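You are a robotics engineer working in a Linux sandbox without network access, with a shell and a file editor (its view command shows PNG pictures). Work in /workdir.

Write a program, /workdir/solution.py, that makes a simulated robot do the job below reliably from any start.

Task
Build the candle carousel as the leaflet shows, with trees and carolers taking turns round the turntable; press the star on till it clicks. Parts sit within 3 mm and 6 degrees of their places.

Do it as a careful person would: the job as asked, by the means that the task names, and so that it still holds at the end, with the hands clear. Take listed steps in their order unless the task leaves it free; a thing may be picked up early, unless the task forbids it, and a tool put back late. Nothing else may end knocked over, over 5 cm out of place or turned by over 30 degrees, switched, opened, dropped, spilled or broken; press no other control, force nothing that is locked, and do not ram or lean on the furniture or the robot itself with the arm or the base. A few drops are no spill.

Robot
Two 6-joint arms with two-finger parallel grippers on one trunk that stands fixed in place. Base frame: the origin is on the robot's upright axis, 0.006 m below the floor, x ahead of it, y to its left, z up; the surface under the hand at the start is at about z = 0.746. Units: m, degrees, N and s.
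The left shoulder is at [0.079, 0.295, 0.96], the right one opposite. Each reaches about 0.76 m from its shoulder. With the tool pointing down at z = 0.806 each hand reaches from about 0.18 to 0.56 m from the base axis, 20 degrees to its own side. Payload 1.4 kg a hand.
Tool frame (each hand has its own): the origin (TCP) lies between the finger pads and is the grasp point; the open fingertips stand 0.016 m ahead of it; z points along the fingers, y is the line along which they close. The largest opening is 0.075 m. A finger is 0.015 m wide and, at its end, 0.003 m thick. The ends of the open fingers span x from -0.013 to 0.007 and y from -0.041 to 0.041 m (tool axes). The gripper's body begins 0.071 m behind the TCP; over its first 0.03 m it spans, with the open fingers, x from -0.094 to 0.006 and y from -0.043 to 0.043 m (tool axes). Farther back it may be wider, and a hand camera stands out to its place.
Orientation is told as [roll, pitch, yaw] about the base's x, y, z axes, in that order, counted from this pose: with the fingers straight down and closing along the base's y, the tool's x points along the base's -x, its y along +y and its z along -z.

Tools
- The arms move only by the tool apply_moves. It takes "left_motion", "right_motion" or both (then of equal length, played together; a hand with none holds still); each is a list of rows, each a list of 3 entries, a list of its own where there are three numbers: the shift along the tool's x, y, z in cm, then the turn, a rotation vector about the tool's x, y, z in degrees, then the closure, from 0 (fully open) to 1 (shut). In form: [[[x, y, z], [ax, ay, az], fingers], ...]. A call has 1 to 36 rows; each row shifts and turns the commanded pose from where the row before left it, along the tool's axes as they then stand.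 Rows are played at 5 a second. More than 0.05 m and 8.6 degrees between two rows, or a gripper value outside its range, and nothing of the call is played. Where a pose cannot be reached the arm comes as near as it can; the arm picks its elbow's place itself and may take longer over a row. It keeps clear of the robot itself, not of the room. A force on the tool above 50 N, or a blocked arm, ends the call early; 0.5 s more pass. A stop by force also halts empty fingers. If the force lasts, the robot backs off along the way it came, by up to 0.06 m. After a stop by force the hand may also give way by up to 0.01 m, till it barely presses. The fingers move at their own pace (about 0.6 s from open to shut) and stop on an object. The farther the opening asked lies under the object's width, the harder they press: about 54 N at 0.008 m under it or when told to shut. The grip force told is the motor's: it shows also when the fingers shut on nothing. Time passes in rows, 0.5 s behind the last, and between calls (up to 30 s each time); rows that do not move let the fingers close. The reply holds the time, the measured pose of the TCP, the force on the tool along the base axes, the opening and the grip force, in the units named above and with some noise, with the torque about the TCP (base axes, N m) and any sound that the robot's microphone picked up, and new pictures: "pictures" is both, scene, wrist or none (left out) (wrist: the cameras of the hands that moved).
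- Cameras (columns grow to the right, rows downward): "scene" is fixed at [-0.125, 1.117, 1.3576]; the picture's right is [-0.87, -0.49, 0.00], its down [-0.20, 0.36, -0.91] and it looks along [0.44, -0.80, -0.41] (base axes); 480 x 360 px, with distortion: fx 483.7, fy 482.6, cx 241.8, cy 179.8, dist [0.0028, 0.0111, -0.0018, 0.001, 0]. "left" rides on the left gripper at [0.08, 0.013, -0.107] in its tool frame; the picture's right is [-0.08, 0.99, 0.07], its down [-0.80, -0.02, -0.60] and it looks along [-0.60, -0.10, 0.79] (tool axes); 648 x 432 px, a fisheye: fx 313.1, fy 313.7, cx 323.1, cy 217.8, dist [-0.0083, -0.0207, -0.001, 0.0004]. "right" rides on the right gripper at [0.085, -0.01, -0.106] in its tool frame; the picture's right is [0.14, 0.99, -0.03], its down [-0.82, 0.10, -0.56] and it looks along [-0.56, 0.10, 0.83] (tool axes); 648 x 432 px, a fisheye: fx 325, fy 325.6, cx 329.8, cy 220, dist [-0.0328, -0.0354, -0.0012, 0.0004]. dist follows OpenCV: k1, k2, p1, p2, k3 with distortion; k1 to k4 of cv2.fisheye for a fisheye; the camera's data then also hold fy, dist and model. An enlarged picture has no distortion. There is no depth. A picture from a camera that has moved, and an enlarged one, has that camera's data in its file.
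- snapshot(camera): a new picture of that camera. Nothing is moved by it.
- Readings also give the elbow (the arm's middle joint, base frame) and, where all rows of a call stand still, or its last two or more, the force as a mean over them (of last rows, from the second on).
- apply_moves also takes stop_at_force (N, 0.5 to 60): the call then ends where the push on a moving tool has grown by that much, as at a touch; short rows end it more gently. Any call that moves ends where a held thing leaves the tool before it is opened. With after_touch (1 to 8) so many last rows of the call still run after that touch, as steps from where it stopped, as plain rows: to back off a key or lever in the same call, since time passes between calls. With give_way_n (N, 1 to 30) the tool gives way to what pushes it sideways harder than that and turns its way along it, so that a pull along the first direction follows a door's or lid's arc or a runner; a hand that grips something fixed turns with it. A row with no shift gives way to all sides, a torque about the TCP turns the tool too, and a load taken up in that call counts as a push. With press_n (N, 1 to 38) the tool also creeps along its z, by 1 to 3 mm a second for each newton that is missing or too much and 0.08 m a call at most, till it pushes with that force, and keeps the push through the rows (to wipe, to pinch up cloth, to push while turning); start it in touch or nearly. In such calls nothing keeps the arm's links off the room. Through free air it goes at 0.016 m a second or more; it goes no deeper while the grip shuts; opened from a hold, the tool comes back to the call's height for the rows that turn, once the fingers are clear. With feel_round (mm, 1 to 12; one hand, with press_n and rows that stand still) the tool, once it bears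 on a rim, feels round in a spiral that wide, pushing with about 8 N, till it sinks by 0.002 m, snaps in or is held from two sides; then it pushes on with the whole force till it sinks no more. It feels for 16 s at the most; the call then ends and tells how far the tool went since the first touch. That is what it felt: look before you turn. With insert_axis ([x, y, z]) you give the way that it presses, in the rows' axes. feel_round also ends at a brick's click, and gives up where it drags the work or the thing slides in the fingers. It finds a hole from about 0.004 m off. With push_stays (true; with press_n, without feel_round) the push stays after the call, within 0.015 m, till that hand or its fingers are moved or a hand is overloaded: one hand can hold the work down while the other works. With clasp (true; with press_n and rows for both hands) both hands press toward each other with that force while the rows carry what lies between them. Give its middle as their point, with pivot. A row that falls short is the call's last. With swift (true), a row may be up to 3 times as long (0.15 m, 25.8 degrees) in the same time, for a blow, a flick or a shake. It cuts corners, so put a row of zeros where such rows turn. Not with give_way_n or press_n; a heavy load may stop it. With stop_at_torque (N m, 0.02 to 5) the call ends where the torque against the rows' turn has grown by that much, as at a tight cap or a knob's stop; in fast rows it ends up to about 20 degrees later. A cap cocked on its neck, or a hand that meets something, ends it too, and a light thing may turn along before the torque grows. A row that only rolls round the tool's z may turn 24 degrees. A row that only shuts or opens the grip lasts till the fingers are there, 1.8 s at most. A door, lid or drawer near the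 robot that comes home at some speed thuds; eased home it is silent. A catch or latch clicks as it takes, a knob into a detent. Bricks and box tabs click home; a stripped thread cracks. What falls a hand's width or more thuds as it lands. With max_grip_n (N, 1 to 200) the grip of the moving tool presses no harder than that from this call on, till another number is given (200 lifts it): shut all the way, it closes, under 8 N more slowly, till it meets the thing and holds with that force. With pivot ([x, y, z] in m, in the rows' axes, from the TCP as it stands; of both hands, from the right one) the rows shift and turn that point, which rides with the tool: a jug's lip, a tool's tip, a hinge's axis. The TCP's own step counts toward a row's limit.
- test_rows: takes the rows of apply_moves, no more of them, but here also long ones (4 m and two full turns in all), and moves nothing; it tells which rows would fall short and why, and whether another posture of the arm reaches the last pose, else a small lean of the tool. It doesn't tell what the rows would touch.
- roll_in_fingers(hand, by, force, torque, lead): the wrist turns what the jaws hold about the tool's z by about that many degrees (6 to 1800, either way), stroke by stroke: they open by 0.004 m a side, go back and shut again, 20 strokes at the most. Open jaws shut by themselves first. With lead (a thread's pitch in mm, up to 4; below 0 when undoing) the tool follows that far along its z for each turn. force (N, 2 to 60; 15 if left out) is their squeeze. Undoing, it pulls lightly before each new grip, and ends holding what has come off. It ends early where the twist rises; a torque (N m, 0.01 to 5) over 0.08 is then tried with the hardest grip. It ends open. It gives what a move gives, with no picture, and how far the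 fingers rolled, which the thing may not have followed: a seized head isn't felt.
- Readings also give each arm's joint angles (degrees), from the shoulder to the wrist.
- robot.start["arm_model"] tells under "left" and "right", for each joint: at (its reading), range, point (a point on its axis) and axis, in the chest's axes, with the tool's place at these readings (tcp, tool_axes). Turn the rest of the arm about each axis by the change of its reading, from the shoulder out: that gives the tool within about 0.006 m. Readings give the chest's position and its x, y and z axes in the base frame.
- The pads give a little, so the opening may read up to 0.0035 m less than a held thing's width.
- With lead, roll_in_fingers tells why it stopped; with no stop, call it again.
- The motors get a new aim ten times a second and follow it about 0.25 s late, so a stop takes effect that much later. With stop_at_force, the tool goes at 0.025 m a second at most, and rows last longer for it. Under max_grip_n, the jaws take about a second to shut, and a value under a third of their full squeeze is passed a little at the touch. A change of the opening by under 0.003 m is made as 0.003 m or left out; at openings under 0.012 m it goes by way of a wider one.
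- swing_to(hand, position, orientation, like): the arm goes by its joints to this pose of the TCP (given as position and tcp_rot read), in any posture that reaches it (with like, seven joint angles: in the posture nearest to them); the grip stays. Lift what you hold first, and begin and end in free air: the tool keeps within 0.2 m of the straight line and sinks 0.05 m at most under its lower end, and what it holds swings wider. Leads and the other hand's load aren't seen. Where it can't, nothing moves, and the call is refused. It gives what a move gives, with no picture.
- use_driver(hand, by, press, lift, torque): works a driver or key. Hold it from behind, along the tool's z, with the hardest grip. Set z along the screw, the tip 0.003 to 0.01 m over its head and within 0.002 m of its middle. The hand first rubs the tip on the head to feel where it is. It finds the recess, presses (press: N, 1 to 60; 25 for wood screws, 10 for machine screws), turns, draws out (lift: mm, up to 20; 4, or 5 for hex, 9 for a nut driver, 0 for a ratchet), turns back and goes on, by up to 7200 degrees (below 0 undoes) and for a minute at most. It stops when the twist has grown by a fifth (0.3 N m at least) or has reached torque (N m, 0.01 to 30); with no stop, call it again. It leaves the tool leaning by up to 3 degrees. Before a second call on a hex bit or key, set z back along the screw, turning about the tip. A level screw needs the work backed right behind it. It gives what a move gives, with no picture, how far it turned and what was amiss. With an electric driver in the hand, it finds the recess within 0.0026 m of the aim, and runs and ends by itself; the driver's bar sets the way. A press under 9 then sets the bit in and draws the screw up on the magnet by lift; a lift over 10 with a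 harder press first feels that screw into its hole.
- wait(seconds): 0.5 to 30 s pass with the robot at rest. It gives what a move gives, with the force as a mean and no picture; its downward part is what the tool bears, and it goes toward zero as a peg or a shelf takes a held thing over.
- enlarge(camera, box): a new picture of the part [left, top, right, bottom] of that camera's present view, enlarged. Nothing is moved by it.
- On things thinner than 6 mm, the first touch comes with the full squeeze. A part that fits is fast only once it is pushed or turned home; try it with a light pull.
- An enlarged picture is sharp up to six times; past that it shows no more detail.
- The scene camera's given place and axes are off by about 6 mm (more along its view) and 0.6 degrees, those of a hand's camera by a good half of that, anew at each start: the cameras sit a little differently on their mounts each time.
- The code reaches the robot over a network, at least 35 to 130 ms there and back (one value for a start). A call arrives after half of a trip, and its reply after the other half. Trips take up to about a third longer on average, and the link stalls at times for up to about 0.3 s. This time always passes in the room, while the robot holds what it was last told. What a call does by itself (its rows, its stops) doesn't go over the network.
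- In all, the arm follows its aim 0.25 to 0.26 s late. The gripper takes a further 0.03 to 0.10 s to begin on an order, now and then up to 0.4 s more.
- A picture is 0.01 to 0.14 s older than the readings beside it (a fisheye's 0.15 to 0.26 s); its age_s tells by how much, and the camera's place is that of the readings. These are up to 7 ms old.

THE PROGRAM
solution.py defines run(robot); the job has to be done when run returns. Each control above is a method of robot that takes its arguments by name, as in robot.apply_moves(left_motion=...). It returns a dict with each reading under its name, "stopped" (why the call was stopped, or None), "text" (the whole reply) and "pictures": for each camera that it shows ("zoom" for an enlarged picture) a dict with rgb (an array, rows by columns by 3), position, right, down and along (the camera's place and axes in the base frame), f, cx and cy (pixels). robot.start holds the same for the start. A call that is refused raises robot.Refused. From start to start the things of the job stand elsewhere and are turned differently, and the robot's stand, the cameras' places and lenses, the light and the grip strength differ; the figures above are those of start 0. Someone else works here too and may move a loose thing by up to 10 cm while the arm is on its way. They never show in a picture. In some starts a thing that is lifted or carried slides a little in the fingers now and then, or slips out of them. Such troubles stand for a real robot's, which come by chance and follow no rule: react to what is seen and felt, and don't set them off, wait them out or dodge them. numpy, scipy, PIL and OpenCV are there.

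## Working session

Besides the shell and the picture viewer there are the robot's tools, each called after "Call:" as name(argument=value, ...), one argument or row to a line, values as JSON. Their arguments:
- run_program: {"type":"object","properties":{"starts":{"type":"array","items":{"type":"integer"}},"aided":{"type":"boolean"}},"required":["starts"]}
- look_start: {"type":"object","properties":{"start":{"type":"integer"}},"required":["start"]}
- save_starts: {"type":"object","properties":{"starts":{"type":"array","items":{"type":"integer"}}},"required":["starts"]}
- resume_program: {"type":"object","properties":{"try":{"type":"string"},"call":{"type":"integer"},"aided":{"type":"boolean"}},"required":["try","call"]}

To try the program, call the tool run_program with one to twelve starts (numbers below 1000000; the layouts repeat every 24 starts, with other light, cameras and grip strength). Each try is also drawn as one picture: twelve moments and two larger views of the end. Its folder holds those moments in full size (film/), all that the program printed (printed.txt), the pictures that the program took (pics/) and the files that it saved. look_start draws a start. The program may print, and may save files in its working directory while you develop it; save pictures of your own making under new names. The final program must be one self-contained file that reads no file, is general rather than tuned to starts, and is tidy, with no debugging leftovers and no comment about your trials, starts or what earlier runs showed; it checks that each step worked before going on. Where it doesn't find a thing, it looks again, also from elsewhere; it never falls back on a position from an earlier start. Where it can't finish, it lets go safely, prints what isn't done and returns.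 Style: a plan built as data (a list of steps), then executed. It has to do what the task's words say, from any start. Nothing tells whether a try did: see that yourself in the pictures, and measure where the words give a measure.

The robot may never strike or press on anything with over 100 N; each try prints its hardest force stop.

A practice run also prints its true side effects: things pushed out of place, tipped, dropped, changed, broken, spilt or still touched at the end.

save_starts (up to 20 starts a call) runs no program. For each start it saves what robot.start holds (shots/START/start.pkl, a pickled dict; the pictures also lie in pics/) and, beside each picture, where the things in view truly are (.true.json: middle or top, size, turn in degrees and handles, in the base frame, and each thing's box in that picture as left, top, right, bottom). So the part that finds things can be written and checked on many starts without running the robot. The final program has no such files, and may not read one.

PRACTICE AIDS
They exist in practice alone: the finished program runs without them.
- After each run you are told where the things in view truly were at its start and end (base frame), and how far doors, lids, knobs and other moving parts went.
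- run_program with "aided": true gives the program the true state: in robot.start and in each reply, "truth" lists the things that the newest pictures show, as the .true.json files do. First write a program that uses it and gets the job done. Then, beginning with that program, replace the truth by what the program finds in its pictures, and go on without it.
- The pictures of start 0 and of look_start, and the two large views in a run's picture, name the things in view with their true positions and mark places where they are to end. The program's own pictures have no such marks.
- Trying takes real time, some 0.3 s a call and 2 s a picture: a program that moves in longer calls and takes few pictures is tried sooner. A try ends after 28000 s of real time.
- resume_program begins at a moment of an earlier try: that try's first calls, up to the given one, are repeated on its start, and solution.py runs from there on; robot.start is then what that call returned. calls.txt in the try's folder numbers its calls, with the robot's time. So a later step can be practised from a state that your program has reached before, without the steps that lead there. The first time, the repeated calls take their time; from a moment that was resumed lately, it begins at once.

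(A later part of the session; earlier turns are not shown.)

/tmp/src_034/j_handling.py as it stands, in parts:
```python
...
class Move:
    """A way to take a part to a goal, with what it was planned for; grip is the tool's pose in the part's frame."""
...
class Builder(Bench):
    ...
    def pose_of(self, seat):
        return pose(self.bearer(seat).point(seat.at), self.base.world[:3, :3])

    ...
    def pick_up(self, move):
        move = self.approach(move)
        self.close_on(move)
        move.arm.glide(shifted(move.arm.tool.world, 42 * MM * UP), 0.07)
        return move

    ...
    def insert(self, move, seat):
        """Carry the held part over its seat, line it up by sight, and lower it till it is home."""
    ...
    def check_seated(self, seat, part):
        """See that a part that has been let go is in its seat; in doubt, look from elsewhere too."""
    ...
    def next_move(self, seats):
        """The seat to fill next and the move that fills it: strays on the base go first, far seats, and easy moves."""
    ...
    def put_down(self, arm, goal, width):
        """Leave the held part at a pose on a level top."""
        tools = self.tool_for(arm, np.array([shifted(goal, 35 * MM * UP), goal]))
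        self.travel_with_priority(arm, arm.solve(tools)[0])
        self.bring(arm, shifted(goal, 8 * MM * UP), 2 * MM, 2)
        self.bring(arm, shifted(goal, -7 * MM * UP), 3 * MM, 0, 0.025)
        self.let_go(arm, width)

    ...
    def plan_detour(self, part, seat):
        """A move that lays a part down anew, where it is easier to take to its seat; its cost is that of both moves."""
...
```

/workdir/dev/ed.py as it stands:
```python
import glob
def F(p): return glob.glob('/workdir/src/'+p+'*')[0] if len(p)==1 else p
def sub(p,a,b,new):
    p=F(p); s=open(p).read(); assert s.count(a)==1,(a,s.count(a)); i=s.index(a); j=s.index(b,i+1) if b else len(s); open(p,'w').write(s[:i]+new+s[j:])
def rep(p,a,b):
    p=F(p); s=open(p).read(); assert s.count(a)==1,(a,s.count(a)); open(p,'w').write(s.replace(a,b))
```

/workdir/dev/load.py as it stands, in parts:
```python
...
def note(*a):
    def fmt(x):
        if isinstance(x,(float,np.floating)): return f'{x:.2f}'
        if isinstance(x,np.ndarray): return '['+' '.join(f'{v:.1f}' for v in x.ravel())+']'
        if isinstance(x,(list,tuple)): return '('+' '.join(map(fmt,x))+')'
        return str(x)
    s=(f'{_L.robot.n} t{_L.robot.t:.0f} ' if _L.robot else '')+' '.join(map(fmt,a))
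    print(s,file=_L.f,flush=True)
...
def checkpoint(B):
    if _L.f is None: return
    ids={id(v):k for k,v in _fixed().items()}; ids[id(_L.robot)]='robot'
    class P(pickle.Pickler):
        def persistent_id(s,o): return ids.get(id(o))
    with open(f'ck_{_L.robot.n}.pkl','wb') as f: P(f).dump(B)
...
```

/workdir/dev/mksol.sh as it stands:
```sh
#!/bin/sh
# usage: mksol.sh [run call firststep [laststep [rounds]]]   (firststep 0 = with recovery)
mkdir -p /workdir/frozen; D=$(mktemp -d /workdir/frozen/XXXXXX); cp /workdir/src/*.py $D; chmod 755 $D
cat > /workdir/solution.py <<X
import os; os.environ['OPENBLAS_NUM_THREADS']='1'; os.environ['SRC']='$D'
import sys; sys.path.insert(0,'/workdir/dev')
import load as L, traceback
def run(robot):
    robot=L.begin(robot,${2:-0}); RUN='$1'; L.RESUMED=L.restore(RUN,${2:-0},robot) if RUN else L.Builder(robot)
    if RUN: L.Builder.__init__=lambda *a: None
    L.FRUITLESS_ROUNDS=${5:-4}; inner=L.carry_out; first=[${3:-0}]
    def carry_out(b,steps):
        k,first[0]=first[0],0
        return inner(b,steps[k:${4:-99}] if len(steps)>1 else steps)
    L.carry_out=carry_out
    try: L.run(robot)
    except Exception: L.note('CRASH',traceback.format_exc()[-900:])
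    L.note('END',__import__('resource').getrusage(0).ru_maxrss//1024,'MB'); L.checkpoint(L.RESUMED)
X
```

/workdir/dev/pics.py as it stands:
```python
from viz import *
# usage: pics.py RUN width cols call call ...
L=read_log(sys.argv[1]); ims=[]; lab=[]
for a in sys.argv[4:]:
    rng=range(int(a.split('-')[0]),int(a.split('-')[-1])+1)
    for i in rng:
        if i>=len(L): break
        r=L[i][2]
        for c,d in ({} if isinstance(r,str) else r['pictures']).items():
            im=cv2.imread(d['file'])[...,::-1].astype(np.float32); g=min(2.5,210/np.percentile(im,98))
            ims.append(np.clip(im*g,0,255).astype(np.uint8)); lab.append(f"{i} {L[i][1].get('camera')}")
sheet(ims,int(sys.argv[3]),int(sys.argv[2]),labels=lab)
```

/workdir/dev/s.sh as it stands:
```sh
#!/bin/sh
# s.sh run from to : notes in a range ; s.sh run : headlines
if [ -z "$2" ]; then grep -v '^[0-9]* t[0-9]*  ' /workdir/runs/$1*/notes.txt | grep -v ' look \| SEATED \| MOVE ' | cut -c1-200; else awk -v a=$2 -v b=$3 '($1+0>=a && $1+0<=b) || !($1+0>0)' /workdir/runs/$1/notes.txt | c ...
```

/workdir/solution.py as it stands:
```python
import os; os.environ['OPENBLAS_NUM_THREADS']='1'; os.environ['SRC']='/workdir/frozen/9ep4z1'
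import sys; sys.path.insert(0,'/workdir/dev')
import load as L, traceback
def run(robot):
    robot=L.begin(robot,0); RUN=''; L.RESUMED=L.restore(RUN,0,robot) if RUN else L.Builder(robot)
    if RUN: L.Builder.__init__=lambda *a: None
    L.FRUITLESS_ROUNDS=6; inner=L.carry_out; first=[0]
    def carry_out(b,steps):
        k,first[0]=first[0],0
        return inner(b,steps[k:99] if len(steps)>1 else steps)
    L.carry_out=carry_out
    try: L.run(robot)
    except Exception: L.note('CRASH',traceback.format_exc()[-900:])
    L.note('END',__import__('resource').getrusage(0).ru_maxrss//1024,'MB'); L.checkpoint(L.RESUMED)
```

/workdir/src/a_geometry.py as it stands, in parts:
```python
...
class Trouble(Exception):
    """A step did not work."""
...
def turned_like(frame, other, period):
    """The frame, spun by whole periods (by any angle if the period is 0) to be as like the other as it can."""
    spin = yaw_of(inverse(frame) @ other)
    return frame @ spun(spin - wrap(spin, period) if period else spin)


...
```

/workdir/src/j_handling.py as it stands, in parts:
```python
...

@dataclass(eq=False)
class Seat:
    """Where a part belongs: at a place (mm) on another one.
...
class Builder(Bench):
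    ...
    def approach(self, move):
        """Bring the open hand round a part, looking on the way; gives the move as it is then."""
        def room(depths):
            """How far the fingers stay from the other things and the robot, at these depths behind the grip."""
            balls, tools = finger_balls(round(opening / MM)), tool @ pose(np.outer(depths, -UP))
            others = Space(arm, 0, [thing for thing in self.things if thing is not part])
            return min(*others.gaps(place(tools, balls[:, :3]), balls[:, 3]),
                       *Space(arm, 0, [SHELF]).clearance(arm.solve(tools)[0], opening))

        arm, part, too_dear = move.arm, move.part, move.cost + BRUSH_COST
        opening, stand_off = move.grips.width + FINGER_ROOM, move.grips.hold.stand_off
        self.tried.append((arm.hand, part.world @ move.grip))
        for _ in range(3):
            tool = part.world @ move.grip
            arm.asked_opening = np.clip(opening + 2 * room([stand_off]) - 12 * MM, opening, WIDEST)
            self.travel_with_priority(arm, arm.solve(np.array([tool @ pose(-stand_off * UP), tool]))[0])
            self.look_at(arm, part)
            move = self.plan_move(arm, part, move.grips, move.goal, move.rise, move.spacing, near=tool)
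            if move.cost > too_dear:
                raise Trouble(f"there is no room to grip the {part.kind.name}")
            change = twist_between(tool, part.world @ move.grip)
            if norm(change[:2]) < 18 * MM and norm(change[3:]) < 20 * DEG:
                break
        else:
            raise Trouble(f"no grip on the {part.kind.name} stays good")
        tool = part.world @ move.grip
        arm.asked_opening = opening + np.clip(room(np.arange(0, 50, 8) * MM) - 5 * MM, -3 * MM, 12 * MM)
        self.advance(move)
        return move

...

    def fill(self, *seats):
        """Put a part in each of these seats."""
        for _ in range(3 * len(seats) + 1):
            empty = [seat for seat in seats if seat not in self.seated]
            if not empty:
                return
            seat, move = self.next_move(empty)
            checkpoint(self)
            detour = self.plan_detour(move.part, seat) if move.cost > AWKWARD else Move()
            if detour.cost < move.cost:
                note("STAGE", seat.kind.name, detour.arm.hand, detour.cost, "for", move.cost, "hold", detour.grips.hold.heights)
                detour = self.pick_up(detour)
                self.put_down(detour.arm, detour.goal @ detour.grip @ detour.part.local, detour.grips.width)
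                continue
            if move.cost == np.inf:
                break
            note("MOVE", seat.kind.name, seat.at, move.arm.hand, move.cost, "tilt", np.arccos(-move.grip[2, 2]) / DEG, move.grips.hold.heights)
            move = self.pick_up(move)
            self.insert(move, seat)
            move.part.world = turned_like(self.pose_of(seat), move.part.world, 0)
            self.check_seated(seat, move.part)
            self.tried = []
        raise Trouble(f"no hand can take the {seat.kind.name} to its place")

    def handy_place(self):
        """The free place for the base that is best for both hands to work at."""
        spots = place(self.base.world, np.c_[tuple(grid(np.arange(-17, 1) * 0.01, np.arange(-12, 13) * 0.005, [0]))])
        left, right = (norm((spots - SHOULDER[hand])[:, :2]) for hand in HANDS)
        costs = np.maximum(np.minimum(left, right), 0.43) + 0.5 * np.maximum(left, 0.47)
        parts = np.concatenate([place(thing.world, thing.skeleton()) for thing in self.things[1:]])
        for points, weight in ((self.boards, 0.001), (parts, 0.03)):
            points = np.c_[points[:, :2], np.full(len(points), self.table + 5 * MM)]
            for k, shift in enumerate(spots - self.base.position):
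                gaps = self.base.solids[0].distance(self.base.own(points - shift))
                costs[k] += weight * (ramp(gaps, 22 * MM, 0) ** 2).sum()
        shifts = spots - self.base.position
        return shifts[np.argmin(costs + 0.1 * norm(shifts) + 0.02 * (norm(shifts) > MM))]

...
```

```bash
tail -n +28 /tmp/bash_jobs.1000/1c591651f3aa/stdout | grep -E "MISSING|NORACK| E[0-9]|real|Error" | cut -c1-220; wc -l /tmp/bash_jobs.1000/1c591651f3aa/stdout; grep -n "class NoWay" -A3 /workdir/src/*
```

```text
0 019 19 s   turn m0.94 n1 l1 E15; cand m0.74 n2 l0;
1 011 28 s   cand m0.75 n3 l0; cand m0.72 n3 l0; spin m0.60 n1 l1 E300; cand m0.57 n3 l0; cand m0.53 n3 l1; caro m0.41 n3 l1;
4 011 26 s   tree m0.67 n3 l0; pill m0.40 n3 l90 E486;
5 011 17 s   pill m0.42 n3 l90 E430;
9 011 18 s   turn m0.85 n3 l19 E15; cand m0.94 n1 l0; caro m0.74 n2 l0;
15 014 16 s   turn m1.15 n3 l1 E19; spin m0.79 n2 l1 E14; caro m1.03 n3 l0 E16; caro m1.00 n3 l1 E15;
17 014 31 s   turn m0.77 n3 l20 E19; tree m0.90 n3 l0 E15; caro m0.84 n3 l1 E15; caro m0.75 n3 l1 E15; pill m0.74 n3 l1; cand m0.71 n3 l0; tree m0.65 n2 l0; pill m0.60 n3 l1; cand m0.44 n2 l0;
18 020 38 s   pill m0.74 n4 l0; turn m0.74 n2 l23 E15; caro m0.66 n4 l1;
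18 024 40 s   star m0.75 n4 l101?; spin m0.74 n3 l0; turn m0.73 n2 l23 E16; tree m0.72 n4 l0;
23 014 47 s   caro m0.87 n1 l1 E18; cand m0.74 n3 l0; tree m0.74 n3 l0; pill m0.73 n2 l1; cand m0.73 n2 l0; cand m0.72 n2 l0; cand m0.70 n1 l0; turn m0.65 n3 l23 E15;
28 022 24 s   turn m0.90 n1 l1; caro m1.29 n4 l1 E15; cand m0.67 n4 l0;
42 021 21 s   turn m0.79 n2 l19 E17;
42 022 25 s   turn m0.78 n2 l19 E17;
real	9m47.451s
77 /tmp/bash_jobs.1000/1c591651f3aa/stdout
/workdir/src/h_planning.py:11:class NoWay(Trouble):
/workdir/src/h_planning.py-12-    """An arm cannot get there."""
/workdir/src/h_planning.py-13-
/workdir/src/h_planning.py-14-
```

```bash
cd /workdir/dev && cp ../src/e_pictures.py /tmp/e_new.py && cp /tmp/src_034/e_pictures.py ../src/ && sh par.sh t_find3.py 011_start4 011_start5; cp /tmp/e_new.py ../src/e_pictures.py; grep -E "^(4|5|28) " /tmp/bash_jobs.1000/1c591651f3aa/stdout
```

```text
4 011 25 s   tree m0.67 n3 l0; pill m0.40 n3 l90 E486;
5 011 17 s   pill m0.42 n3 l90 E430;
4 011 26 s   tree m0.67 n3 l0; pill m0.40 n3 l90 E486;
4 020 20 s   cand m0.71 n4 l1;
5 011 17 s   pill m0.42 n3 l90 E430;
5 020 18 s   pill m0.68 n4 l0;
28 021 17 s   turn m0.85 n1 l1;
28 022 24 s   turn m0.90 n1 l1; caro m1.29 n4 l1 E15; cand m0.67 n4 l0;
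```

```bash
cd /workdir/dev && python - <<'E'
from ed import *
rep('j','''@dataclass(eq=False)
class Seat:''','''class NoGrip(Trouble):
    """Seen from close by, a part cannot be gripped as planned."""


@dataclass(eq=False)
class Seat:''')
rep('j','raise Trouble(f"there is no room to grip','raise NoGrip(f"there is no room to grip')
rep('j','raise Trouble(f"no grip on the','raise NoGrip(f"no grip on the')
sub('j','    def fill(self, *seats):','    def handy_place','''    def lay_anew(self, move):
        move = self.pick_up(move)
        self.put_down(move.arm, move.goal @ move.grip @ move.part.local, move.grips.width)

    def put_in(self, move, seat):
        move = self.pick_up(move)
        self.insert(move, seat)
        move.part.world = turned_like(self.pose_of(seat), move.part.world, 0)
        self.check_seated(seat, move.part)
        self.tried = []

    def fill(self, *seats):
        """Put a part in each of these seats."""
        for _ in range(3 * len(seats) + 4):
            empty = [seat for seat in seats if seat not in self.seated]
            if not empty:
                return
            seat, move = self.next_move(empty)
            checkpoint(self)
            detour = self.plan_detour(move.part, seat) if move.cost > AWKWARD else Move()
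            with suppress(NoGrip):
                if detour.cost < move.cost:
                    note("STAGE", seat.kind.name, detour.arm.hand, detour.cost, "for", move.cost, "hold", detour.grips.hold.heights)
                    self.lay_anew(detour)
                elif move.cost < np.inf:
                    note("MOVE", seat.kind.name, seat.at, move.arm.hand, move.cost, "tilt", np.arccos(-move.grip[2, 2]) / DEG, move.grips.hold.heights)
                    self.put_in(move, seat)
                else:
                    break
        raise Trouble(f"no hand can take the {seat.kind.name} to its place")

''')
E
cd .. && sh dev/mksol.sh '' '' '' '' 6 && cat solution.py | head -30
```

```text
import os; os.environ['OPENBLAS_NUM_THREADS']='1'; os.environ['SRC']='/workdir/frozen/FCjVol'
import sys; sys.path.insert(0,'/workdir/dev')
import load as L, traceback
def run(robot):
    robot=L.begin(robot,0); RUN=''; L.RESUMED=L.restore(RUN,0,robot) if RUN else L.Builder(robot)
    if RUN: L.Builder.__init__=lambda *a: None
    L.FRUITLESS_ROUNDS=6; inner=L.carry_out; first=[0]
    def carry_out(b,steps):
        k,first[0]=first[0],0
        return inner(b,steps[k:99] if len(steps)>1 else steps)
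    L.carry_out=carry_out
    try: L.run(robot)
    except Exception: L.note('CRASH',traceback.format_exc()[-900:])
    L.note('END',__import__('resource').getrusage(0).ru_maxrss//1024,'MB'); L.checkpoint(L.RESUMED)
```

View /workdir/runs/034_start152/film.png

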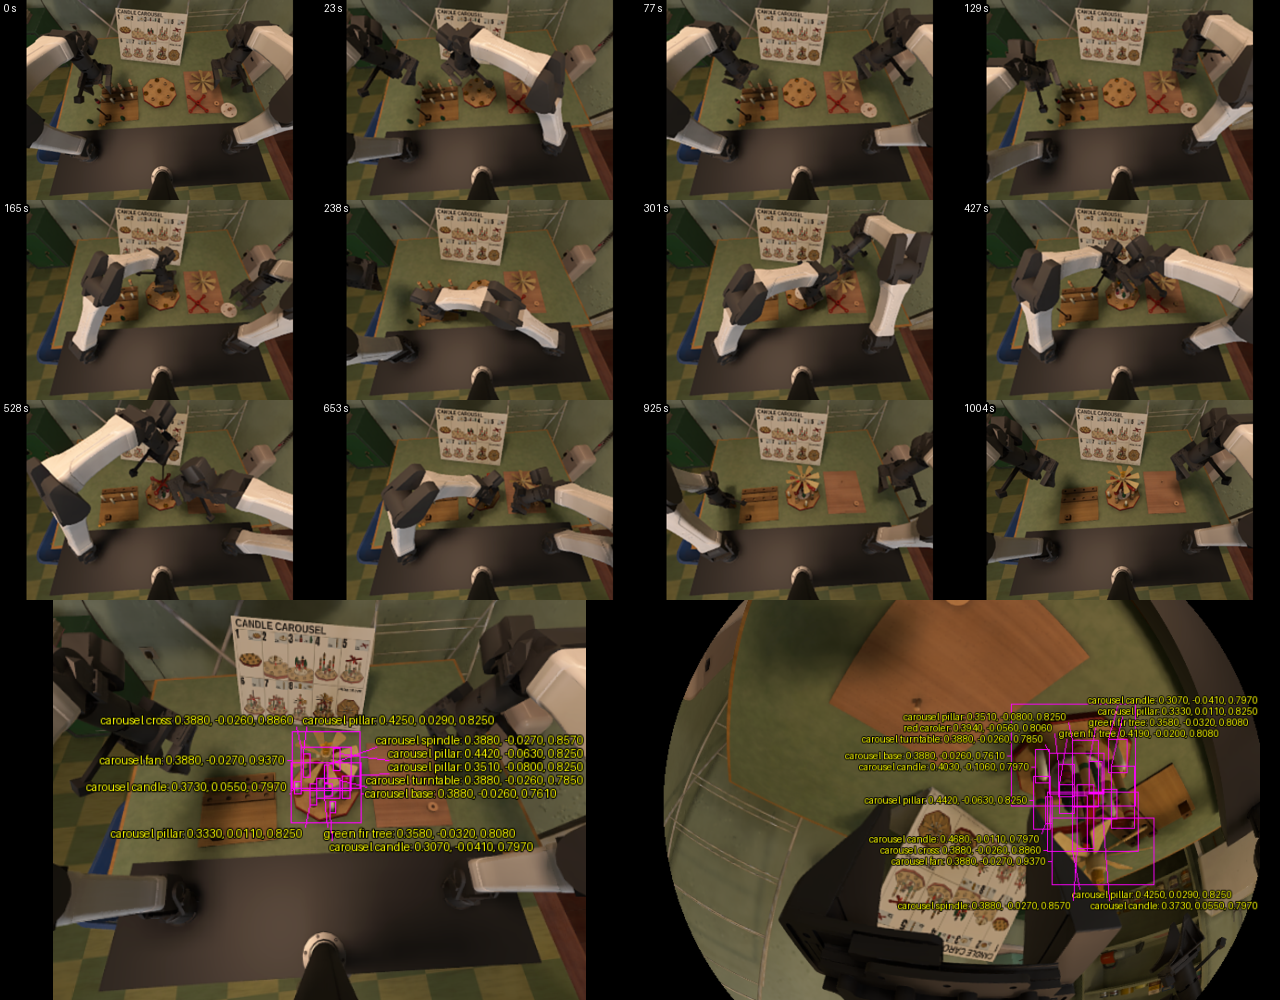

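Call:
run_program(
  starts=[120,121,122,123,138,139],
)

```text
start 120: the program ran to its end; ended at 976 s after 628 calls; force stops 0; side effects: none; picture: runs/035_start120/film.png
truly, at the start (base frame, m): carousel base middle [0.488, 0.005, 0.762], turned -83.0 degrees; carousel turntable middle [0.325, -0.422, 0.768], turned 41.0 degrees; green fir tree middle [0.41, 0.41, 0.774], turned 41.0 degrees; red caroler middle [0.312, 0.33, 0.778], turned 40.0 degrees; green fir tree middle [0.366, 0.155, 0.781], turned -83.0 degrees; red caroler middle [0.33, 0.282, 0.778], turned 74.0 degrees; carousel pillar middle [0.464, 0.35, 0.819], turned -34.0 degrees; carousel candle middle [0.402, 0.342, 0.788], turned -60.0 degrees; carousel pillar middle [0.45, 0.286, 0.819], turned 11.0 degrees; carousel candle middle [0.388, 0.274, 0.788], turned -7.0 degrees; carousel pillar middle [0.48, 0.231, 0.819], turned -39.0 degrees; carousel candle middle [0.418, 0.223, 0.788], turned -130.0 degrees; carousel pillar middle [0.488, 0.171, 0.819], turned -83.0 degrees; carousel candle middle [0.426, 0.163, 0.788], turned -83.0 degrees; carousel cross middle [0.356, -0.237, 0.765], turned 98.0 degrees; carousel spindle middle [0.287, 0.296, 0.833], turned -159.0 degrees
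truly, at the end (base frame, m): carousel base middle [0.392, -0.018, 0.762], turned -83.0 degrees; carousel turntable middle [0.393, -0.018, 0.787], turned 100.0 degrees; green fir tree middle [0.36, -0.024, 0.813], turned 17.0 degrees; red caroler middle [0.399, -0.051, 0.81], turned -105.0 degrees; green fir tree middle [0.425, -0.012, 0.813], turned -123.0 degrees; red caroler middle [0.388, 0.014, 0.81], turned -131.0 degrees; carousel pillar middle [0.448, -0.061, 0.831], turned -58.0 degrees; carousel candle middle [0.381, 0.07, 0.8], turned -114.0 degrees; carousel pillar middle [0.349, -0.074, 0.831], turned -72.0 degrees; carousel candle middle [0.48, -0.007, 0.8], turned -61.0 degrees; carousel pillar middle [0.435, 0.038, 0.831], turned -77.0 degrees; carousel candle middle [0.305, -0.03, 0.8], turned -140.0 degrees; carousel pillar middle [0.337, 0.025, 0.831], turned -107.0 degrees; carousel candle middle [0.404, -0.106, 0.8], turned -50.0 degrees; carousel cross middle [0.392, -0.018, 0.896], turned 98.0 degrees; carousel spindle middle [0.393, -0.019, 0.865], turned -167.0 degrees
Could not lay the cross on the pillars: the fingers missed the cross.
Could not put the star on the fan: the left arm was stopped in row 5 (left hand): the held thing left the tool; the commanded pose is now the measured one.
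The carousel is built.

start 121: the program ran to its end; ended at 820 s after 560 calls; force stops 0; side effects: none; picture: runs/035_start121/film.png
truly, at the start (base frame, m): carousel base middle [0.465, 0.076, 0.757], turned -80.0 degrees; carousel turntable middle [0.373, -0.365, 0.761], turned 52.0 degrees; green fir tree middle [0.414, 0.449, 0.767], turned -63.0 degrees; red caroler middle [0.36, 0.337, 0.77], turned -95.0 degrees; green fir tree middle [0.38, 0.232, 0.773], turned -81.0 degrees; red caroler middle [0.277, 0.386, 0.77], turned 72.0 degrees; carousel pillar middle [0.441, 0.42, 0.807], turned 83.0 degrees; carousel candle middle [0.408, 0.399, 0.779], turned 173.0 degrees; carousel pillar middle [0.471, 0.355, 0.807], turned 60.0 degrees; carousel candle middle [0.416, 0.346, 0.779], turned 28.0 degrees; carousel pillar middle [0.48, 0.302, 0.807], turned 25.0 degrees; carousel candle middle [0.425, 0.293, 0.779], turned -52.0 degrees; carousel pillar middle [0.488, 0.249, 0.807], turned -81.0 degrees; carousel candle middle [0.433, 0.24, 0.779], turned -81.0 degrees; carousel cross middle [0.387, -0.185, 0.758], turned -169.0 degrees; carousel spindle middle [0.306, 0.356, 0.819], turned 34.0 degrees
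truly, at the end (base frame, m): carousel base middle [0.443, 0.093, 0.757], turned -79.0 degrees; carousel turntable middle [0.443, 0.093, 0.779], turned 104.0 degrees; green fir tree middle [0.415, 0.086, 0.801], turned 68.0 degrees; red caroler middle [0.45, 0.064, 0.799], turned -172.0 degrees; green fir tree middle [0.472, 0.1, 0.801], turned -82.0 degrees; red caroler middle [0.436, 0.122, 0.799], turned 55.0 degrees; carousel pillar middle [0.495, 0.058, 0.818], turned 48.0 degrees; carousel candle middle [0.52, 0.108, 0.79], turned 124.0 degrees; carousel pillar middle [0.391, 0.129, 0.818], turned -4.0 degrees; carousel candle middle [0.366, 0.079, 0.79], turned -3.0 degrees; carousel pillar middle [0.408, 0.042, 0.818], turned -24.0 degrees; carousel candle middle [0.429, 0.17, 0.79], turned -101.0 degrees; carousel pillar middle [0.479, 0.145, 0.818], turned -116.0 degrees; carousel candle middle [0.457, 0.016, 0.79], turned -36.0 degrees; carousel cross middle [0.443, 0.093, 0.876], turned -169.0 degrees; carousel spindle middle [0.444, 0.093, 0.848], turned 0.0 degrees
The carousel is built.

start 122: the program ran to its end; ended at 1065 s after 656 calls; force stops 0; side effects: none; picture: runs/035_start122/film.png
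truly, at the start (base frame, m): carousel base middle [0.48, 0.016, 0.762], turned -73.0 degrees; carousel turntable middle [0.403, -0.316, 0.774], turned 157.0 degrees; green fir tree middle [0.364, 0.381, 0.773], turned -19.0 degrees; red caroler middle [0.358, 0.213, 0.776], turned 89.0 degrees; green fir tree middle [0.231, 0.156, 0.773], turned -95.0 degrees; red caroler middle [0.325, 0.297, 0.776], turned 120.0 degrees; carousel pillar middle [0.428, 0.345, 0.812], turned -127.0 degrees; carousel candle middle [0.396, 0.327, 0.785], turned 148.0 degrees; carousel pillar middle [0.443, 0.266, 0.812], turned 19.0 degrees; carousel candle middle [0.406, 0.274, 0.785], turned -164.0 degrees; carousel pillar middle [0.47, 0.232, 0.812], turned 46.0 degrees; carousel candle middle [0.416, 0.221, 0.785], turned 100.0 degrees; carousel pillar middle [0.48, 0.179, 0.812], turned -79.0 degrees; carousel candle middle [0.426, 0.169, 0.785], turned -79.0 degrees; carousel cross middle [0.411, -0.192, 0.764], turned 84.0 degrees; carousel spindle middle [0.285, 0.297, 0.825], turned 173.0 degrees
truly, at the end (base frame, m): carousel base middle [0.368, 0.006, 0.762], turned -73.0 degrees; carousel turntable middle [0.368, 0.006, 0.785], turned -159.0 degrees; green fir tree middle [0.357, 0.033, 0.807], turned -47.0 degrees; red caroler middle [0.396, 0.016, 0.805], turned 169.0 degrees; green fir tree middle [0.378, -0.021, 0.807], turned -59.0 degrees; red caroler middle [0.34, -0.005, 0.805], turned -89.0 degrees; carousel pillar middle [0.424, -0.024, 0.823], turned -169.0 degrees; carousel candle middle [0.443, 0.029, 0.796], turned 121.0 degrees; carousel pillar middle [0.312, 0.036, 0.823], turned -38.0 degrees; carousel candle middle [0.345, 0.081, 0.796], turned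 123.0 degrees; carousel pillar middle [0.397, 0.062, 0.823], turned 78.0 degrees; carousel candle middle [0.293, -0.017, 0.796], turned 116.0 degrees; carousel pillar middle [0.338, -0.049, 0.823], turned -77.0 degrees; carousel candle middle [0.391, -0.069, 0.796], turned -32.0 degrees; carousel cross middle [0.368, 0.006, 0.882], turned 107.0 degrees; carousel spindle middle [0.368, 0.005, 0.854], turned 160.0 degrees
Could not put the star on the fan: no hand can take the star to its place.
The carousel is built.

start 123: the program ran to its end; ended at 1358 s after 814 calls; force stops 0; side effects: none; picture: runs/035_start123/film.png
truly, at the start (base frame, m): carousel base middle [0.416, -0.018, 0.76], turned -86.0 degrees; carousel turntable middle [0.386, -0.453, 0.765], turned 104.0 degrees; green fir tree middle [0.292, 0.344, 0.772], turned 115.0 degrees; red caroler middle [0.275, 0.195, 0.775], turned 100.0 degrees; green fir tree middle [0.201, 0.197, 0.772], turned -152.0 degrees; red caroler middle [0.292, 0.248, 0.775], turned 130.0 degrees; carousel pillar middle [0.402, 0.292, 0.812], turned 18.0 degrees; carousel candle middle [0.369, 0.299, 0.784], turned -173.0 degrees; carousel pillar middle [0.409, 0.243, 0.812], turned 54.0 degrees; carousel candle middle [0.372, 0.243, 0.784], turned -98.0 degrees; carousel pillar middle [0.432, 0.19, 0.812], turned -5.0 degrees; carousel candle middle [0.374, 0.187, 0.784], turned -177.0 degrees; carousel pillar middle [0.435, 0.135, 0.812], turned -87.0 degrees; carousel candle middle [0.377, 0.131, 0.784], turned -87.0 degrees; carousel cross middle [0.224, -0.246, 0.762], turned -169.0 degrees; carousel spindle middle [0.259, 0.284, 0.826], turned 160.0 degrees
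truly, at the end (base frame, m): carousel base middle [0.386, -0.036, 0.76], turned -86.0 degrees; carousel turntable middle [0.386, -0.036, 0.784], turned -177.0 degrees; green fir tree middle [0.417, -0.035, 0.807], turned 31.0 degrees; red caroler middle [0.388, -0.067, 0.805], turned 87.0 degrees; green fir tree middle [0.356, -0.038, 0.807], turned 77.0 degrees; red caroler middle [0.385, -0.006, 0.805], turned -150.0 degrees; carousel pillar middle [0.337, 0.007, 0.824], turned -8.0 degrees; carousel candle middle [0.381, 0.046, 0.796], turned 133.0 degrees; carousel pillar middle [0.429, 0.012, 0.824], turned -5.0 degrees; carousel candle middle [0.304, -0.042, 0.796], turned -123.0 degrees; carousel pillar middle [0.342, -0.086, 0.824], turned -17.0 degrees; carousel candle middle [0.468, -0.03, 0.796], turned 158.0 degrees; carousel pillar middle [0.441, -0.077, 0.824], turned -97.0 degrees; carousel candle middle [0.393, -0.117, 0.796], turned -66.0 degrees; carousel cross middle [0.385, -0.037, 0.885], turned 92.0 degrees; carousel spindle middle [0.385, -0.037, 0.856], turned 89.0 degrees
Could not lay the cross on the pillars: the cross does not sit in its place.
Could not put the star on the fan: the star does not sit in its place.
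Could not put the star on the fan: the fingers missed the star.
The carousel is built.

start 138: the program ran to its end; ended at 882 s after 622 calls; force stops 0; side effects: none; picture: runs/035_start138/film.png
truly, at the start (base frame, m): carousel base middle [0.543, -0.058, 0.764], turned -100.0 degrees; carousel turntable middle [0.311, -0.44, 0.775], turned -25.0 degrees; green fir tree middle [0.514, 0.347, 0.776], turned 22.0 degrees; red caroler middle [0.371, 0.337, 0.758], turned -103.0 degrees; green fir tree middle [0.368, 0.178, 0.776], turned -48.0 degrees; red caroler middle [0.57, 0.338, 0.773], turned -168.0 degrees; carousel pillar middle [0.596, 0.287, 0.819], turned 15.0 degrees; carousel candle middle [0.562, 0.288, 0.789], turned -164.0 degrees; carousel pillar middle [0.612, 0.219, 0.819], turned -39.0 degrees; carousel candle middle [0.552, 0.229, 0.789], turned -67.0 degrees; carousel pillar middle [0.602, 0.16, 0.819], turned -102.0 degrees; carousel candle middle [0.541, 0.171, 0.789], turned -78.0 degrees; carousel pillar middle [0.592, 0.102, 0.819], turned -100.0 degrees; carousel candle middle [0.531, 0.112, 0.789], turned -100.0 degrees; carousel cross middle [0.336, -0.266, 0.766], turned -12.0 degrees; carousel spindle middle [0.422, 0.292, 0.834], turned 104.0 degrees
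truly, at the end (base frame, m): carousel base middle [0.389, -0.027, 0.764], turned -100.0 degrees; carousel turntable middle [0.389, -0.027, 0.789], turned 87.0 degrees; green fir tree middle [0.357, -0.025, 0.814], turned -63.0 degrees; red caroler middle [0.391, 0.005, 0.811], turned -124.0 degrees; green fir tree middle [0.422, -0.029, 0.814], turned -69.0 degrees; red caroler middle [0.387, -0.059, 0.811], turned -178.0 degrees; carousel pillar middle [0.429, -0.084, 0.832], turned -11.0 degrees; carousel candle middle [0.403, 0.059, 0.802], turned 124.0 degrees; carousel pillar middle [0.331, -0.067, 0.832], turned -95.0 degrees; carousel candle middle [0.303, -0.012, 0.802], turned -93.0 degrees; carousel pillar middle [0.445, 0.013, 0.832], turned -125.0 degrees; carousel candle middle [0.474, -0.042, 0.802], turned -118.0 degrees; carousel pillar middle [0.348, 0.03, 0.832], turned -126.0 degrees; carousel candle middle [0.374, -0.112, 0.802], turned -36.0 degrees; carousel cross middle [0.389, -0.027, 0.896], turned 80.0 degrees; carousel spindle middle [0.388, -0.027, 0.865], turned 64.0 degrees
The carousel is built.

start 139: the program ran to its end; ended at 846 s after 546 calls; force stops 0; side effects: none; picture: runs/035_start139/film.png
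truly, at the start (base frame, m): carousel base middle [0.51, 0.053, 0.757], turned -94.0 degrees; carousel turntable middle [0.336, -0.309, 0.767], turned -8.0 degrees; green fir tree middle [0.461, 0.434, 0.768], turned -130.0 degrees; red caroler middle [0.391, 0.364, 0.771], turned -101.0 degrees; green fir tree middle [0.271, 0.276, 0.768], turned 73.0 degrees; red caroler middle [0.326, 0.378, 0.771], turned -144.0 degrees; carousel pillar middle [0.489, 0.377, 0.809], turned 101.0 degrees; carousel candle middle [0.451, 0.38, 0.78], turned -120.0 degrees; carousel pillar middle [0.49, 0.318, 0.809], turned -123.0 degrees; carousel candle middle [0.452, 0.324, 0.78], turned 17.0 degrees; carousel pillar middle [0.49, 0.276, 0.809], turned 112.0 degrees; carousel candle middle [0.454, 0.269, 0.78], turned 7.0 degrees; carousel pillar middle [0.513, 0.214, 0.809], turned -88.0 degrees; carousel candle middle [0.455, 0.213, 0.78], turned -88.0 degrees; carousel cross middle [0.39, -0.192, 0.759], turned -6.0 degrees; carousel spindle middle [0.34, 0.349, 0.822], turned -128.0 degrees
truly, at the end (base frame, m): carousel base middle [0.403, 0.059, 0.757], turned -94.0 degrees; carousel turntable middle [0.403, 0.059, 0.78], turned 83.0 degrees; green fir tree middle [0.373, 0.063, 0.803], turned -103.0 degrees; red caroler middle [0.4, 0.029, 0.801], turned 46.0 degrees; green fir tree middle [0.434, 0.056, 0.803], turned 98.0 degrees; red caroler middle [0.408, 0.09, 0.801], turned -164.0 degrees; carousel pillar middle [0.453, 0.102, 0.82], turned 98.0 degrees; carousel candle middle [0.322, 0.065, 0.792], turned -169.0 degrees; carousel pillar middle [0.36, 0.108, 0.82], turned -172.0 degrees; carousel candle middle [0.485, 0.053, 0.792], turned -46.0 degrees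; carousel pillar middle [0.354, 0.016, 0.82], turned 48.0 degrees; carousel candle middle [0.398, -0.022, 0.792], turned -25.0 degrees; carousel pillar middle [0.446, 0.01, 0.82], turned -118.0 degrees; carousel candle middle [0.408, 0.14, 0.792], turned -137.0 degrees; carousel cross middle [0.404, 0.059, 0.881], turned -3.0 degrees; carousel spindle middle [0.403, 0.06, 0.852], turned -175.0 degrees
The carousel is built.
```

```bash
cd /workdir && grep -n "TROUBLE\|INSPECT\|MOVE cross\|SEATED cross\|SEATED pillar\|STAGE\|MOVE star\|SEATED star" runs/035_start123/notes.txt | cut -c1-420
```

```text
144:235 t368 SEATED pillar [-0.1 0.4 -0.0 -0.2 0.2 0.0] (0.78 0.72) at [48.0 -47.7 18.2]
167:263 t405 SEATED pillar [0.1 -0.3 -0.0 0.0 -0.1 0.0] (0.75 0.69) at [-48.1 -48.4 18.2]
186:286 t434 SEATED pillar [-0.0 -0.0 -0.1 0.1 -0.2 0.0] (0.78 0.72) at [48.1 48.1 18.1]
209:312 t468 SEATED pillar [-0.3 0.4 0.4 3.2 3.4 0.0] (0.33 0.68) at [-48.3 48.6 18.6]
210:312 t468 MOVE cross [0.0 0.0 132.8] right 1.72 tilt 24.00 (16 19)
228:337 t505 SEATED cross [1.9 1.8 0.8 1.0 -1.8 2.3] (0.21 0.06) at [2.1 1.7 133.6]
231:342 t514 SEATED cross [4.6 -0.6 6.9 0.0 7.0 2.5] (0.14 0.75) at [4.7 -1.1 139.9]
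234:346 t519 SEATED cross [5.5 -1.4 6.7 -1.3 3.6 10.7] (0.14 0.20) at [5.5 -2.0 139.8]
235:346 t519 TROUBLE lay the cross on the pillars : the cross does not sit in its place 
238:354 t532 INSPECT ((turntable 0.75 False) (caroler 0.66 False) (tree 0.47 False) (tree 0.58 False) (caroler 0.72 False) (pillar 0.58 False) (pillar 0.76 False) (pillar 0.69 False) (pillar 0.69 False))
241:374 t578 MOVE cross [0.0 0.0 132.8] right 0.94 tilt 32.00 (16 19)
259:401 t612 SEATED cross [-1.5 0.4 0.4 0.1 -0.3 -1.2] (0.78 0.71) at [-1.6 0.5 133.2]
385:569 t843 STAGE star left 11.50 for 28.09 hold (21.60)
394:588 t896 MOVE star [0.0 0.0 33.0] left 2.37 tilt 64.00 (30)
436:637 t961 SEATED star [-1.7 -1.3 -12.6 -0.5 0.0 -1.7] (0.12 0.14) at [-4.7 -4.9 196.5]
439:643 t970 SEATED star [6.3 0.8 -0.2 -0.9 1.3 -0.0] (0.11 0.08) at [3.1 -4.0 209.4]
442:647 t975 SEATED star [15.2 -9.5 -0.7 -2.4 4.7 -5.2] (0.12 0.20) at [11.2 -14.9 208.8]
443:647 t975 TROUBLE put the star on the fan : the star does not sit in its place 
446:654 t985 INSPECT ((turntable 0.74 False) (caroler 0.69 False) (tree 0.49 False) (tree 0.61 False) (caroler 0.65 False) (pillar 0.66 False) (pillar 0.76 False) (pillar 0.77 False) (pillar 0.76 False) (cross 0.74 False) (spindle 0.63 False) (candle 0.80 False) (candle 0.74 False) (candle 0.73 False) (candle 0.75 False) (fan 0.80 False))
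451:677 t1044 STAGE star left 6.81 for 10.81 hold (30)
458:691 t1083 TROUBLE put the star on the fan : the fingers missed the star 
461:700 t1096 INSPECT ((turntable 0.74 False) (caroler 0.71 False) (tree 0.47 False) (tree 0.67 False) (caroler 0.65 False) (pillar 0.64 False) (pillar 0.77 False) (pillar 0.77 False) (pillar 0.77 False) (cross 0.74 False) (spindle 0.70 False) (candle 0.79 False) (candle 0.73 False) (candle 0.74 False) (candle 0.81 False) (fan 0.81 False))
466:723 t1155 STAGE star right 87.76 for inf hold (21.60)
475:744 t1228 MOVE star [0.0 0.0 33.0] left 4.76 tilt 64.00 (30)
478:748 t1237 STAGE star left 5.92 for 11.44 hold (6 3)
487:762 t1282 MOVE star [0.0 0.0 33.0] left 3.52 tilt 80.00 (30)
505:790 t1321 SEATED star [0.1 -0.2 0.0 1.6 -1.0 -1.3] (0.73 0.66) at [-2.7 -5.0 210.0]
515:812 t1351 INSPECT ((turntable 0.62 False) (caroler 0.73 False) (tree 0.57 False) (tree 0.63 False) (caroler 0.67 False) (pillar 0.70 False) (pillar 0.75 False) (pillar 0.71 False) (pillar 0.76 False) (cross 0.74 False) (spindle 0.56 False) (candle 0.76 False) (candle 0.71 False) (candle 0.70 False) (candle 0.78 False) (fan 0.80 False) (star 0.66 False))
```

```bash
cd /workdir && sh dev/s.sh 035_start123 287 401 190; cd dev; python pics.py 035_start123 400 5 307-312 328-337 393-401 810-812
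```

```text
288 t438   near [1.9 -1.8 0.1 0.4 0.5 0.1] ()
289 t438   close pillar [-0.6 -0.7 1.4 -0.8 -0.0 0.0] (0.89)
290 t440  approach [-0.8 -0.3 0.1 -0.1 -0.0 -0.0] [-0.8 -0.3 0.1 -0.1 -0.0 -0.0] open 38.90
291 t442  approach [-0.1 -0.1 0.7 -0.0 -0.0 -0.0] [-0.1 -0.1 0.7 -0.0 -0.0 -0.0] open 38.90
292 t443  approach [0.3 0.0 0.4 0.0 0.1 0.0] [0.3 0.0 0.4 0.0 0.1 0.0] open 38.90
293 t445  closed 15.00 of 16.41 [0.1 -0.0 0.1 -0.0 0.0 -0.0] [-0.8 0.3 0.5]
296 t448   build 1 0.77 ([0.0 0.0 0.0 0.0 0.0 0.0] [0.4 -2.0 -1.6 0.2 -0.4 0.1])
299 t453   build 2 0.78 ([-0.6 2.0 -3.2 -0.0 -0.1 0.2] [-0.0 0.3 -0.1 -0.0 -0.0 -0.0])
299 t453   load (0.45 0.40 0.43 0.46 0.14 0.27 0.11 0.08) [-2.6 -0.7 -5.0 0.3 0.4 -0.1]
300 t456  bring [0.2 -0.1 0.7 -0.1 -0.1 0.0] [0.2 -0.1 0.7 -0.1 -0.1 0.0] [0.5 -0.6 1.0]
302 t456   build 2 0.78 ([-0.0 -0.6 0.1 0.0 -0.1 -0.1] [0.2 -0.1 -0.1 0.0 0.0 0.0])
302 t456   load (0.49 0.45 0.44 0.36 0.18 0.20 0.12 0.39) [-0.5 0.1 4.4 -0.2 -4.1 0.1]
302 t456  lined up [-1.3 1.5 4.6 2.4 3.3 0.2]
303 t459  bring [0.4 -0.3 0.2 -0.0 -0.0 -0.0] [0.4 -0.3 0.2 -0.0 -0.0 -0.0] [-2.4 2.7 -1.2]
305 t459   build 2 0.78 ([-0.1 -0.6 -0.1 0.1 -0.3 -0.1] [-0.1 -0.0 0.0 -0.0 -0.0 -0.0])
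305 t459   load (0.45 0.40 0.40 0.42 0.13 0.40 0.11 0.07) [-0.1 0.1 -0.6 -0.1 -0.6 0.0]
305 t459  lined up [0.0 0.1 -0.4 0.2 0.7 0.0]
308 t463   build 2 0.78 ([0.5 0.3 0.5 0.0 0.2 0.2] [0.0 -0.5 -0.2 0.1 -0.0 0.0])
308 t463   load (0.52 0.47 0.34 0.46 0.05 0.34 0.13 0.26) [-0.1 0.1 0.7 -0.0 0.4 0.0]
308 t463  home 0.00 [-1.3 0.6 -3.6 -0.2 -0.4 -0.2]
312 t468   build 2 0.78 ([-1.6 0.2 -0.2 -0.1 0.1 -0.1] [-0.2 -0.2 0.1 0.0 0.0 -0.0])
312 t468 SEATED pillar [-0.3 0.4 0.4 3.2 3.4 0.0] (0.33 0.68) at [-48.3 48.6 18.6]
312 t468 MOVE cross [0.0 0.0 132.8] right 1.72 tilt 24.00 (16 19)
314 t472   near [1.8 0.9 -3.5 -0.0 0.4 -0.2] ()
315 t472   close cross [0.3 0.6 -0.1 0.1 -0.8 -0.1] (0.91)
316 t475  approach [-0.7 -0.5 -0.1 0.0 0.2 0.2] [-0.7 -0.5 -0.1 0.0 0.2 0.2] open 49.60
317 t476  approach [0.0 -0.2 0.7 0.1 0.1 0.3] [0.0 -0.2 0.7 0.1 0.1 0.3] open 49.60
318 t478  approach [-0.3 0.0 0.1 -0.1 -0.0 -0.1] [-0.3 0.0 0.1 -0.1 -0.0 -0.1] open 49.60
319 t479  closed 25.80 of 27.18 [0.1 0.0 -0.0 -0.0 0.0 0.0] [-0.3 0.2 0.6]
323 t487   build 1 0.76 ([0.1 0.2 -1.9 0.0 0.1 0.0] [0.0 0.0 0.0 0.0 0.0 0.0])
326 t493   build 2 0.75 ([0.3 -0.0 0.2 0.0 0.0 -0.0] [-0.8 0.4 -1.6 -0.3 -0.2 0.3])
326 t493   load (0.80) [0.5 0.1 0.3 0.2 0.1 0.3]
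328 t497  bring [-0.8 0.7 -1.6 0.3 0.1 -0.0] [0.2 -0.5 -0.5 0.0 0.1 -0.1] [1.1 0.2 -0.8]
330 t497   build 2 0.77 ([-0.1 -0.1 -0.2 -0.0 -0.0 -0.0] [0.3 -0.7 -0.4 0.1 0.1 0.1])
330 t497   load (0.80) [-0.1 0.0 0.1 0.1 -0.1 0.0]
330 t497  lined up [-0.1 0.1 0.0 0.1 -0.0 -0.2]
333 t500   build 2 0.75 ([-0.1 -0.1 0.1 0.0 -0.0 0.0] [0.5 -0.0 0.8 0.3 0.1 -0.3])
333 t500   load (0.77) [1.3 -0.1 0.5 1.0 5.0 -2.1]
333 t500  home 0.00 [-1.5 -5.6 -7.4 -6.7 -1.5 -1.9]
337 t505   build 2 0.71 ([-0.1 0.3 -0.1 -0.1 -0.0 0.0] [-1.3 0.4 -0.1 -0.4 -0.0 0.2])
337 t505 SEATED cross [1.9 1.8 0.8 1.0 -1.8 2.3] (0.21 0.06) at [2.1 1.7 133.6]
337 t505 SECOND LOOK
342 t514   build 2 0.74 ([0.2 -0.1 -0.1 0.0 0.0 -0.0] [-0.9 -1.0 -0.6 -0.2 -0.2 -0.1])
342 t514 SEATED cross [4.6 -0.6 6.9 0.0 7.0 2.5] (0.14 0.75) at [4.7 -1.1 139.9]
342 t514 SECOND LOOK
346 t519   build 2 0.73 ([-0.0 -0.1 0.0 0.0 0.0 0.0] [-1.4 -1.0 -1.1 0.1 -0.4 0.3])
346 t519 SEATED cross [5.5 -1.4 6.7 -1.3 3.6 10.7] (0.14 0.20) at [5.5 -2.0 139.8]
346 t519 TROUBLE lay the cross on the pillars : the cross does not sit in its place 
350 t529 base again 0.74 [390.8 -30.4 738.9]
354 t532   build 2 0.74 ([-0.4 1.5 -1.1 0.0 -0.1 0.0] [-0.6 -0.7 0.3 -0.1 -0.1 0.0])
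354 t532 INSPECT ((turntable 0.75 False) (caroler 0.66 False) (tree 0.47 False) (tree 0.58 False) (caroler 0.72 False) (pillar 0.58 False) (pillar 0.76 False) (pillar 0.69 False) (pillar 0.6
374 t578 stock 10 () ()
374 t578 BASE [390.8 -30.4 738.9] [0.0 0.0 0.0]
374 t578 MOVE cross [0.0 0.0 132.8] right 0.94 tilt 32.00 (16 19)
376 t583   near [-0.7 0.6 -0.8 -0.0 -0.4 0.3] ()
377 t583   close cross [-1.3 0.4 0.9 0.9 2.1 0.0] (0.78)
379 t587  approach [1.0 1.5 1.2 0.4 -0.2 -0.0] [-0.0 -0.8 0.2 -0.0 0.3 -0.2] open 49.60
381 t590  approach [0.2 1.5 0.9 0.3 -0.2 -0.1] [0.1 0.3 -0.7 0.0 -0.0 0.0] open 49.60
383 t592  approach [0.9 1.2 1.4 0.3 -0.2 0.1] [-0.0 0.1 -0.3 0.0 0.0 0.0] open 49.60
384 t593  closed 26.00 of 27.18 [2.7 1.6 1.6 0.2 -0.7 -0.1] [-0.4 0.7 1.6]
387 t598   build 1 0.80 ([-2.4 0.6 -3.4 -0.0 -0.4 -0.0] [0.0 0.0 0.0 0.0 0.0 0.0])
390 t601   build 2 0.76 ([0.0 0.2 0.1 -0.0 0.0 0.0] [0.3 0.9 -1.1 -0.0 -0.2 -0.0])
390 t601   load (0.78) [-4.2 0.1 1.8 0.2 -0.2 0.8]
392 t604  bring [0.8 0.8 1.4 0.2 -0.2 0.0] [-0.3 -0.4 -1.7 0.1 -0.1 0.0] [-0.9 0.1 -0.4]
394 t604   build 2 0.76 ([-0.1 -0.0 -0.3 -0.0 -0.0 0.0] [-0.5 0.8 -0.6 -0.0 0.1 0.1])
394 t604   load (0.81) [-0.0 0.0 0.0 0.0 0.0 -0.0]
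394 t604  lined up [0.1 -1.2 -1.1 0.1 -0.2 -0.1]
397 t608   build 2 0.76 ([-0.1 0.0 -0.0 -0.0 -0.0 0.0] [0.6 -0.2 0.2 -0.0 0.0 0.2])
397 t608   load (0.77) [-0.0 0.1 0.1 -0.0 -0.0 -0.0]
397 t608  home 0.00 [-1.1 -0.5 -0.5 -0.3 0.3 -0.3]
401 t612   build 2 0.77 ([0.2 0.1 0.0 -0.0 0.0 -0.0] [-0.9 -1.0 0.0 0.0 0.0 -0.1])
401 t612 SEATED cross [-1.5 0.4 0.4 0.1 -0.3 -1.2] (0.78 0.71) at [-1.6 0.5 133.2]
401 t612 MOVE spindle [0.0 0.0 36.9] left 2.16 tilt 32.00 (132 142)
```

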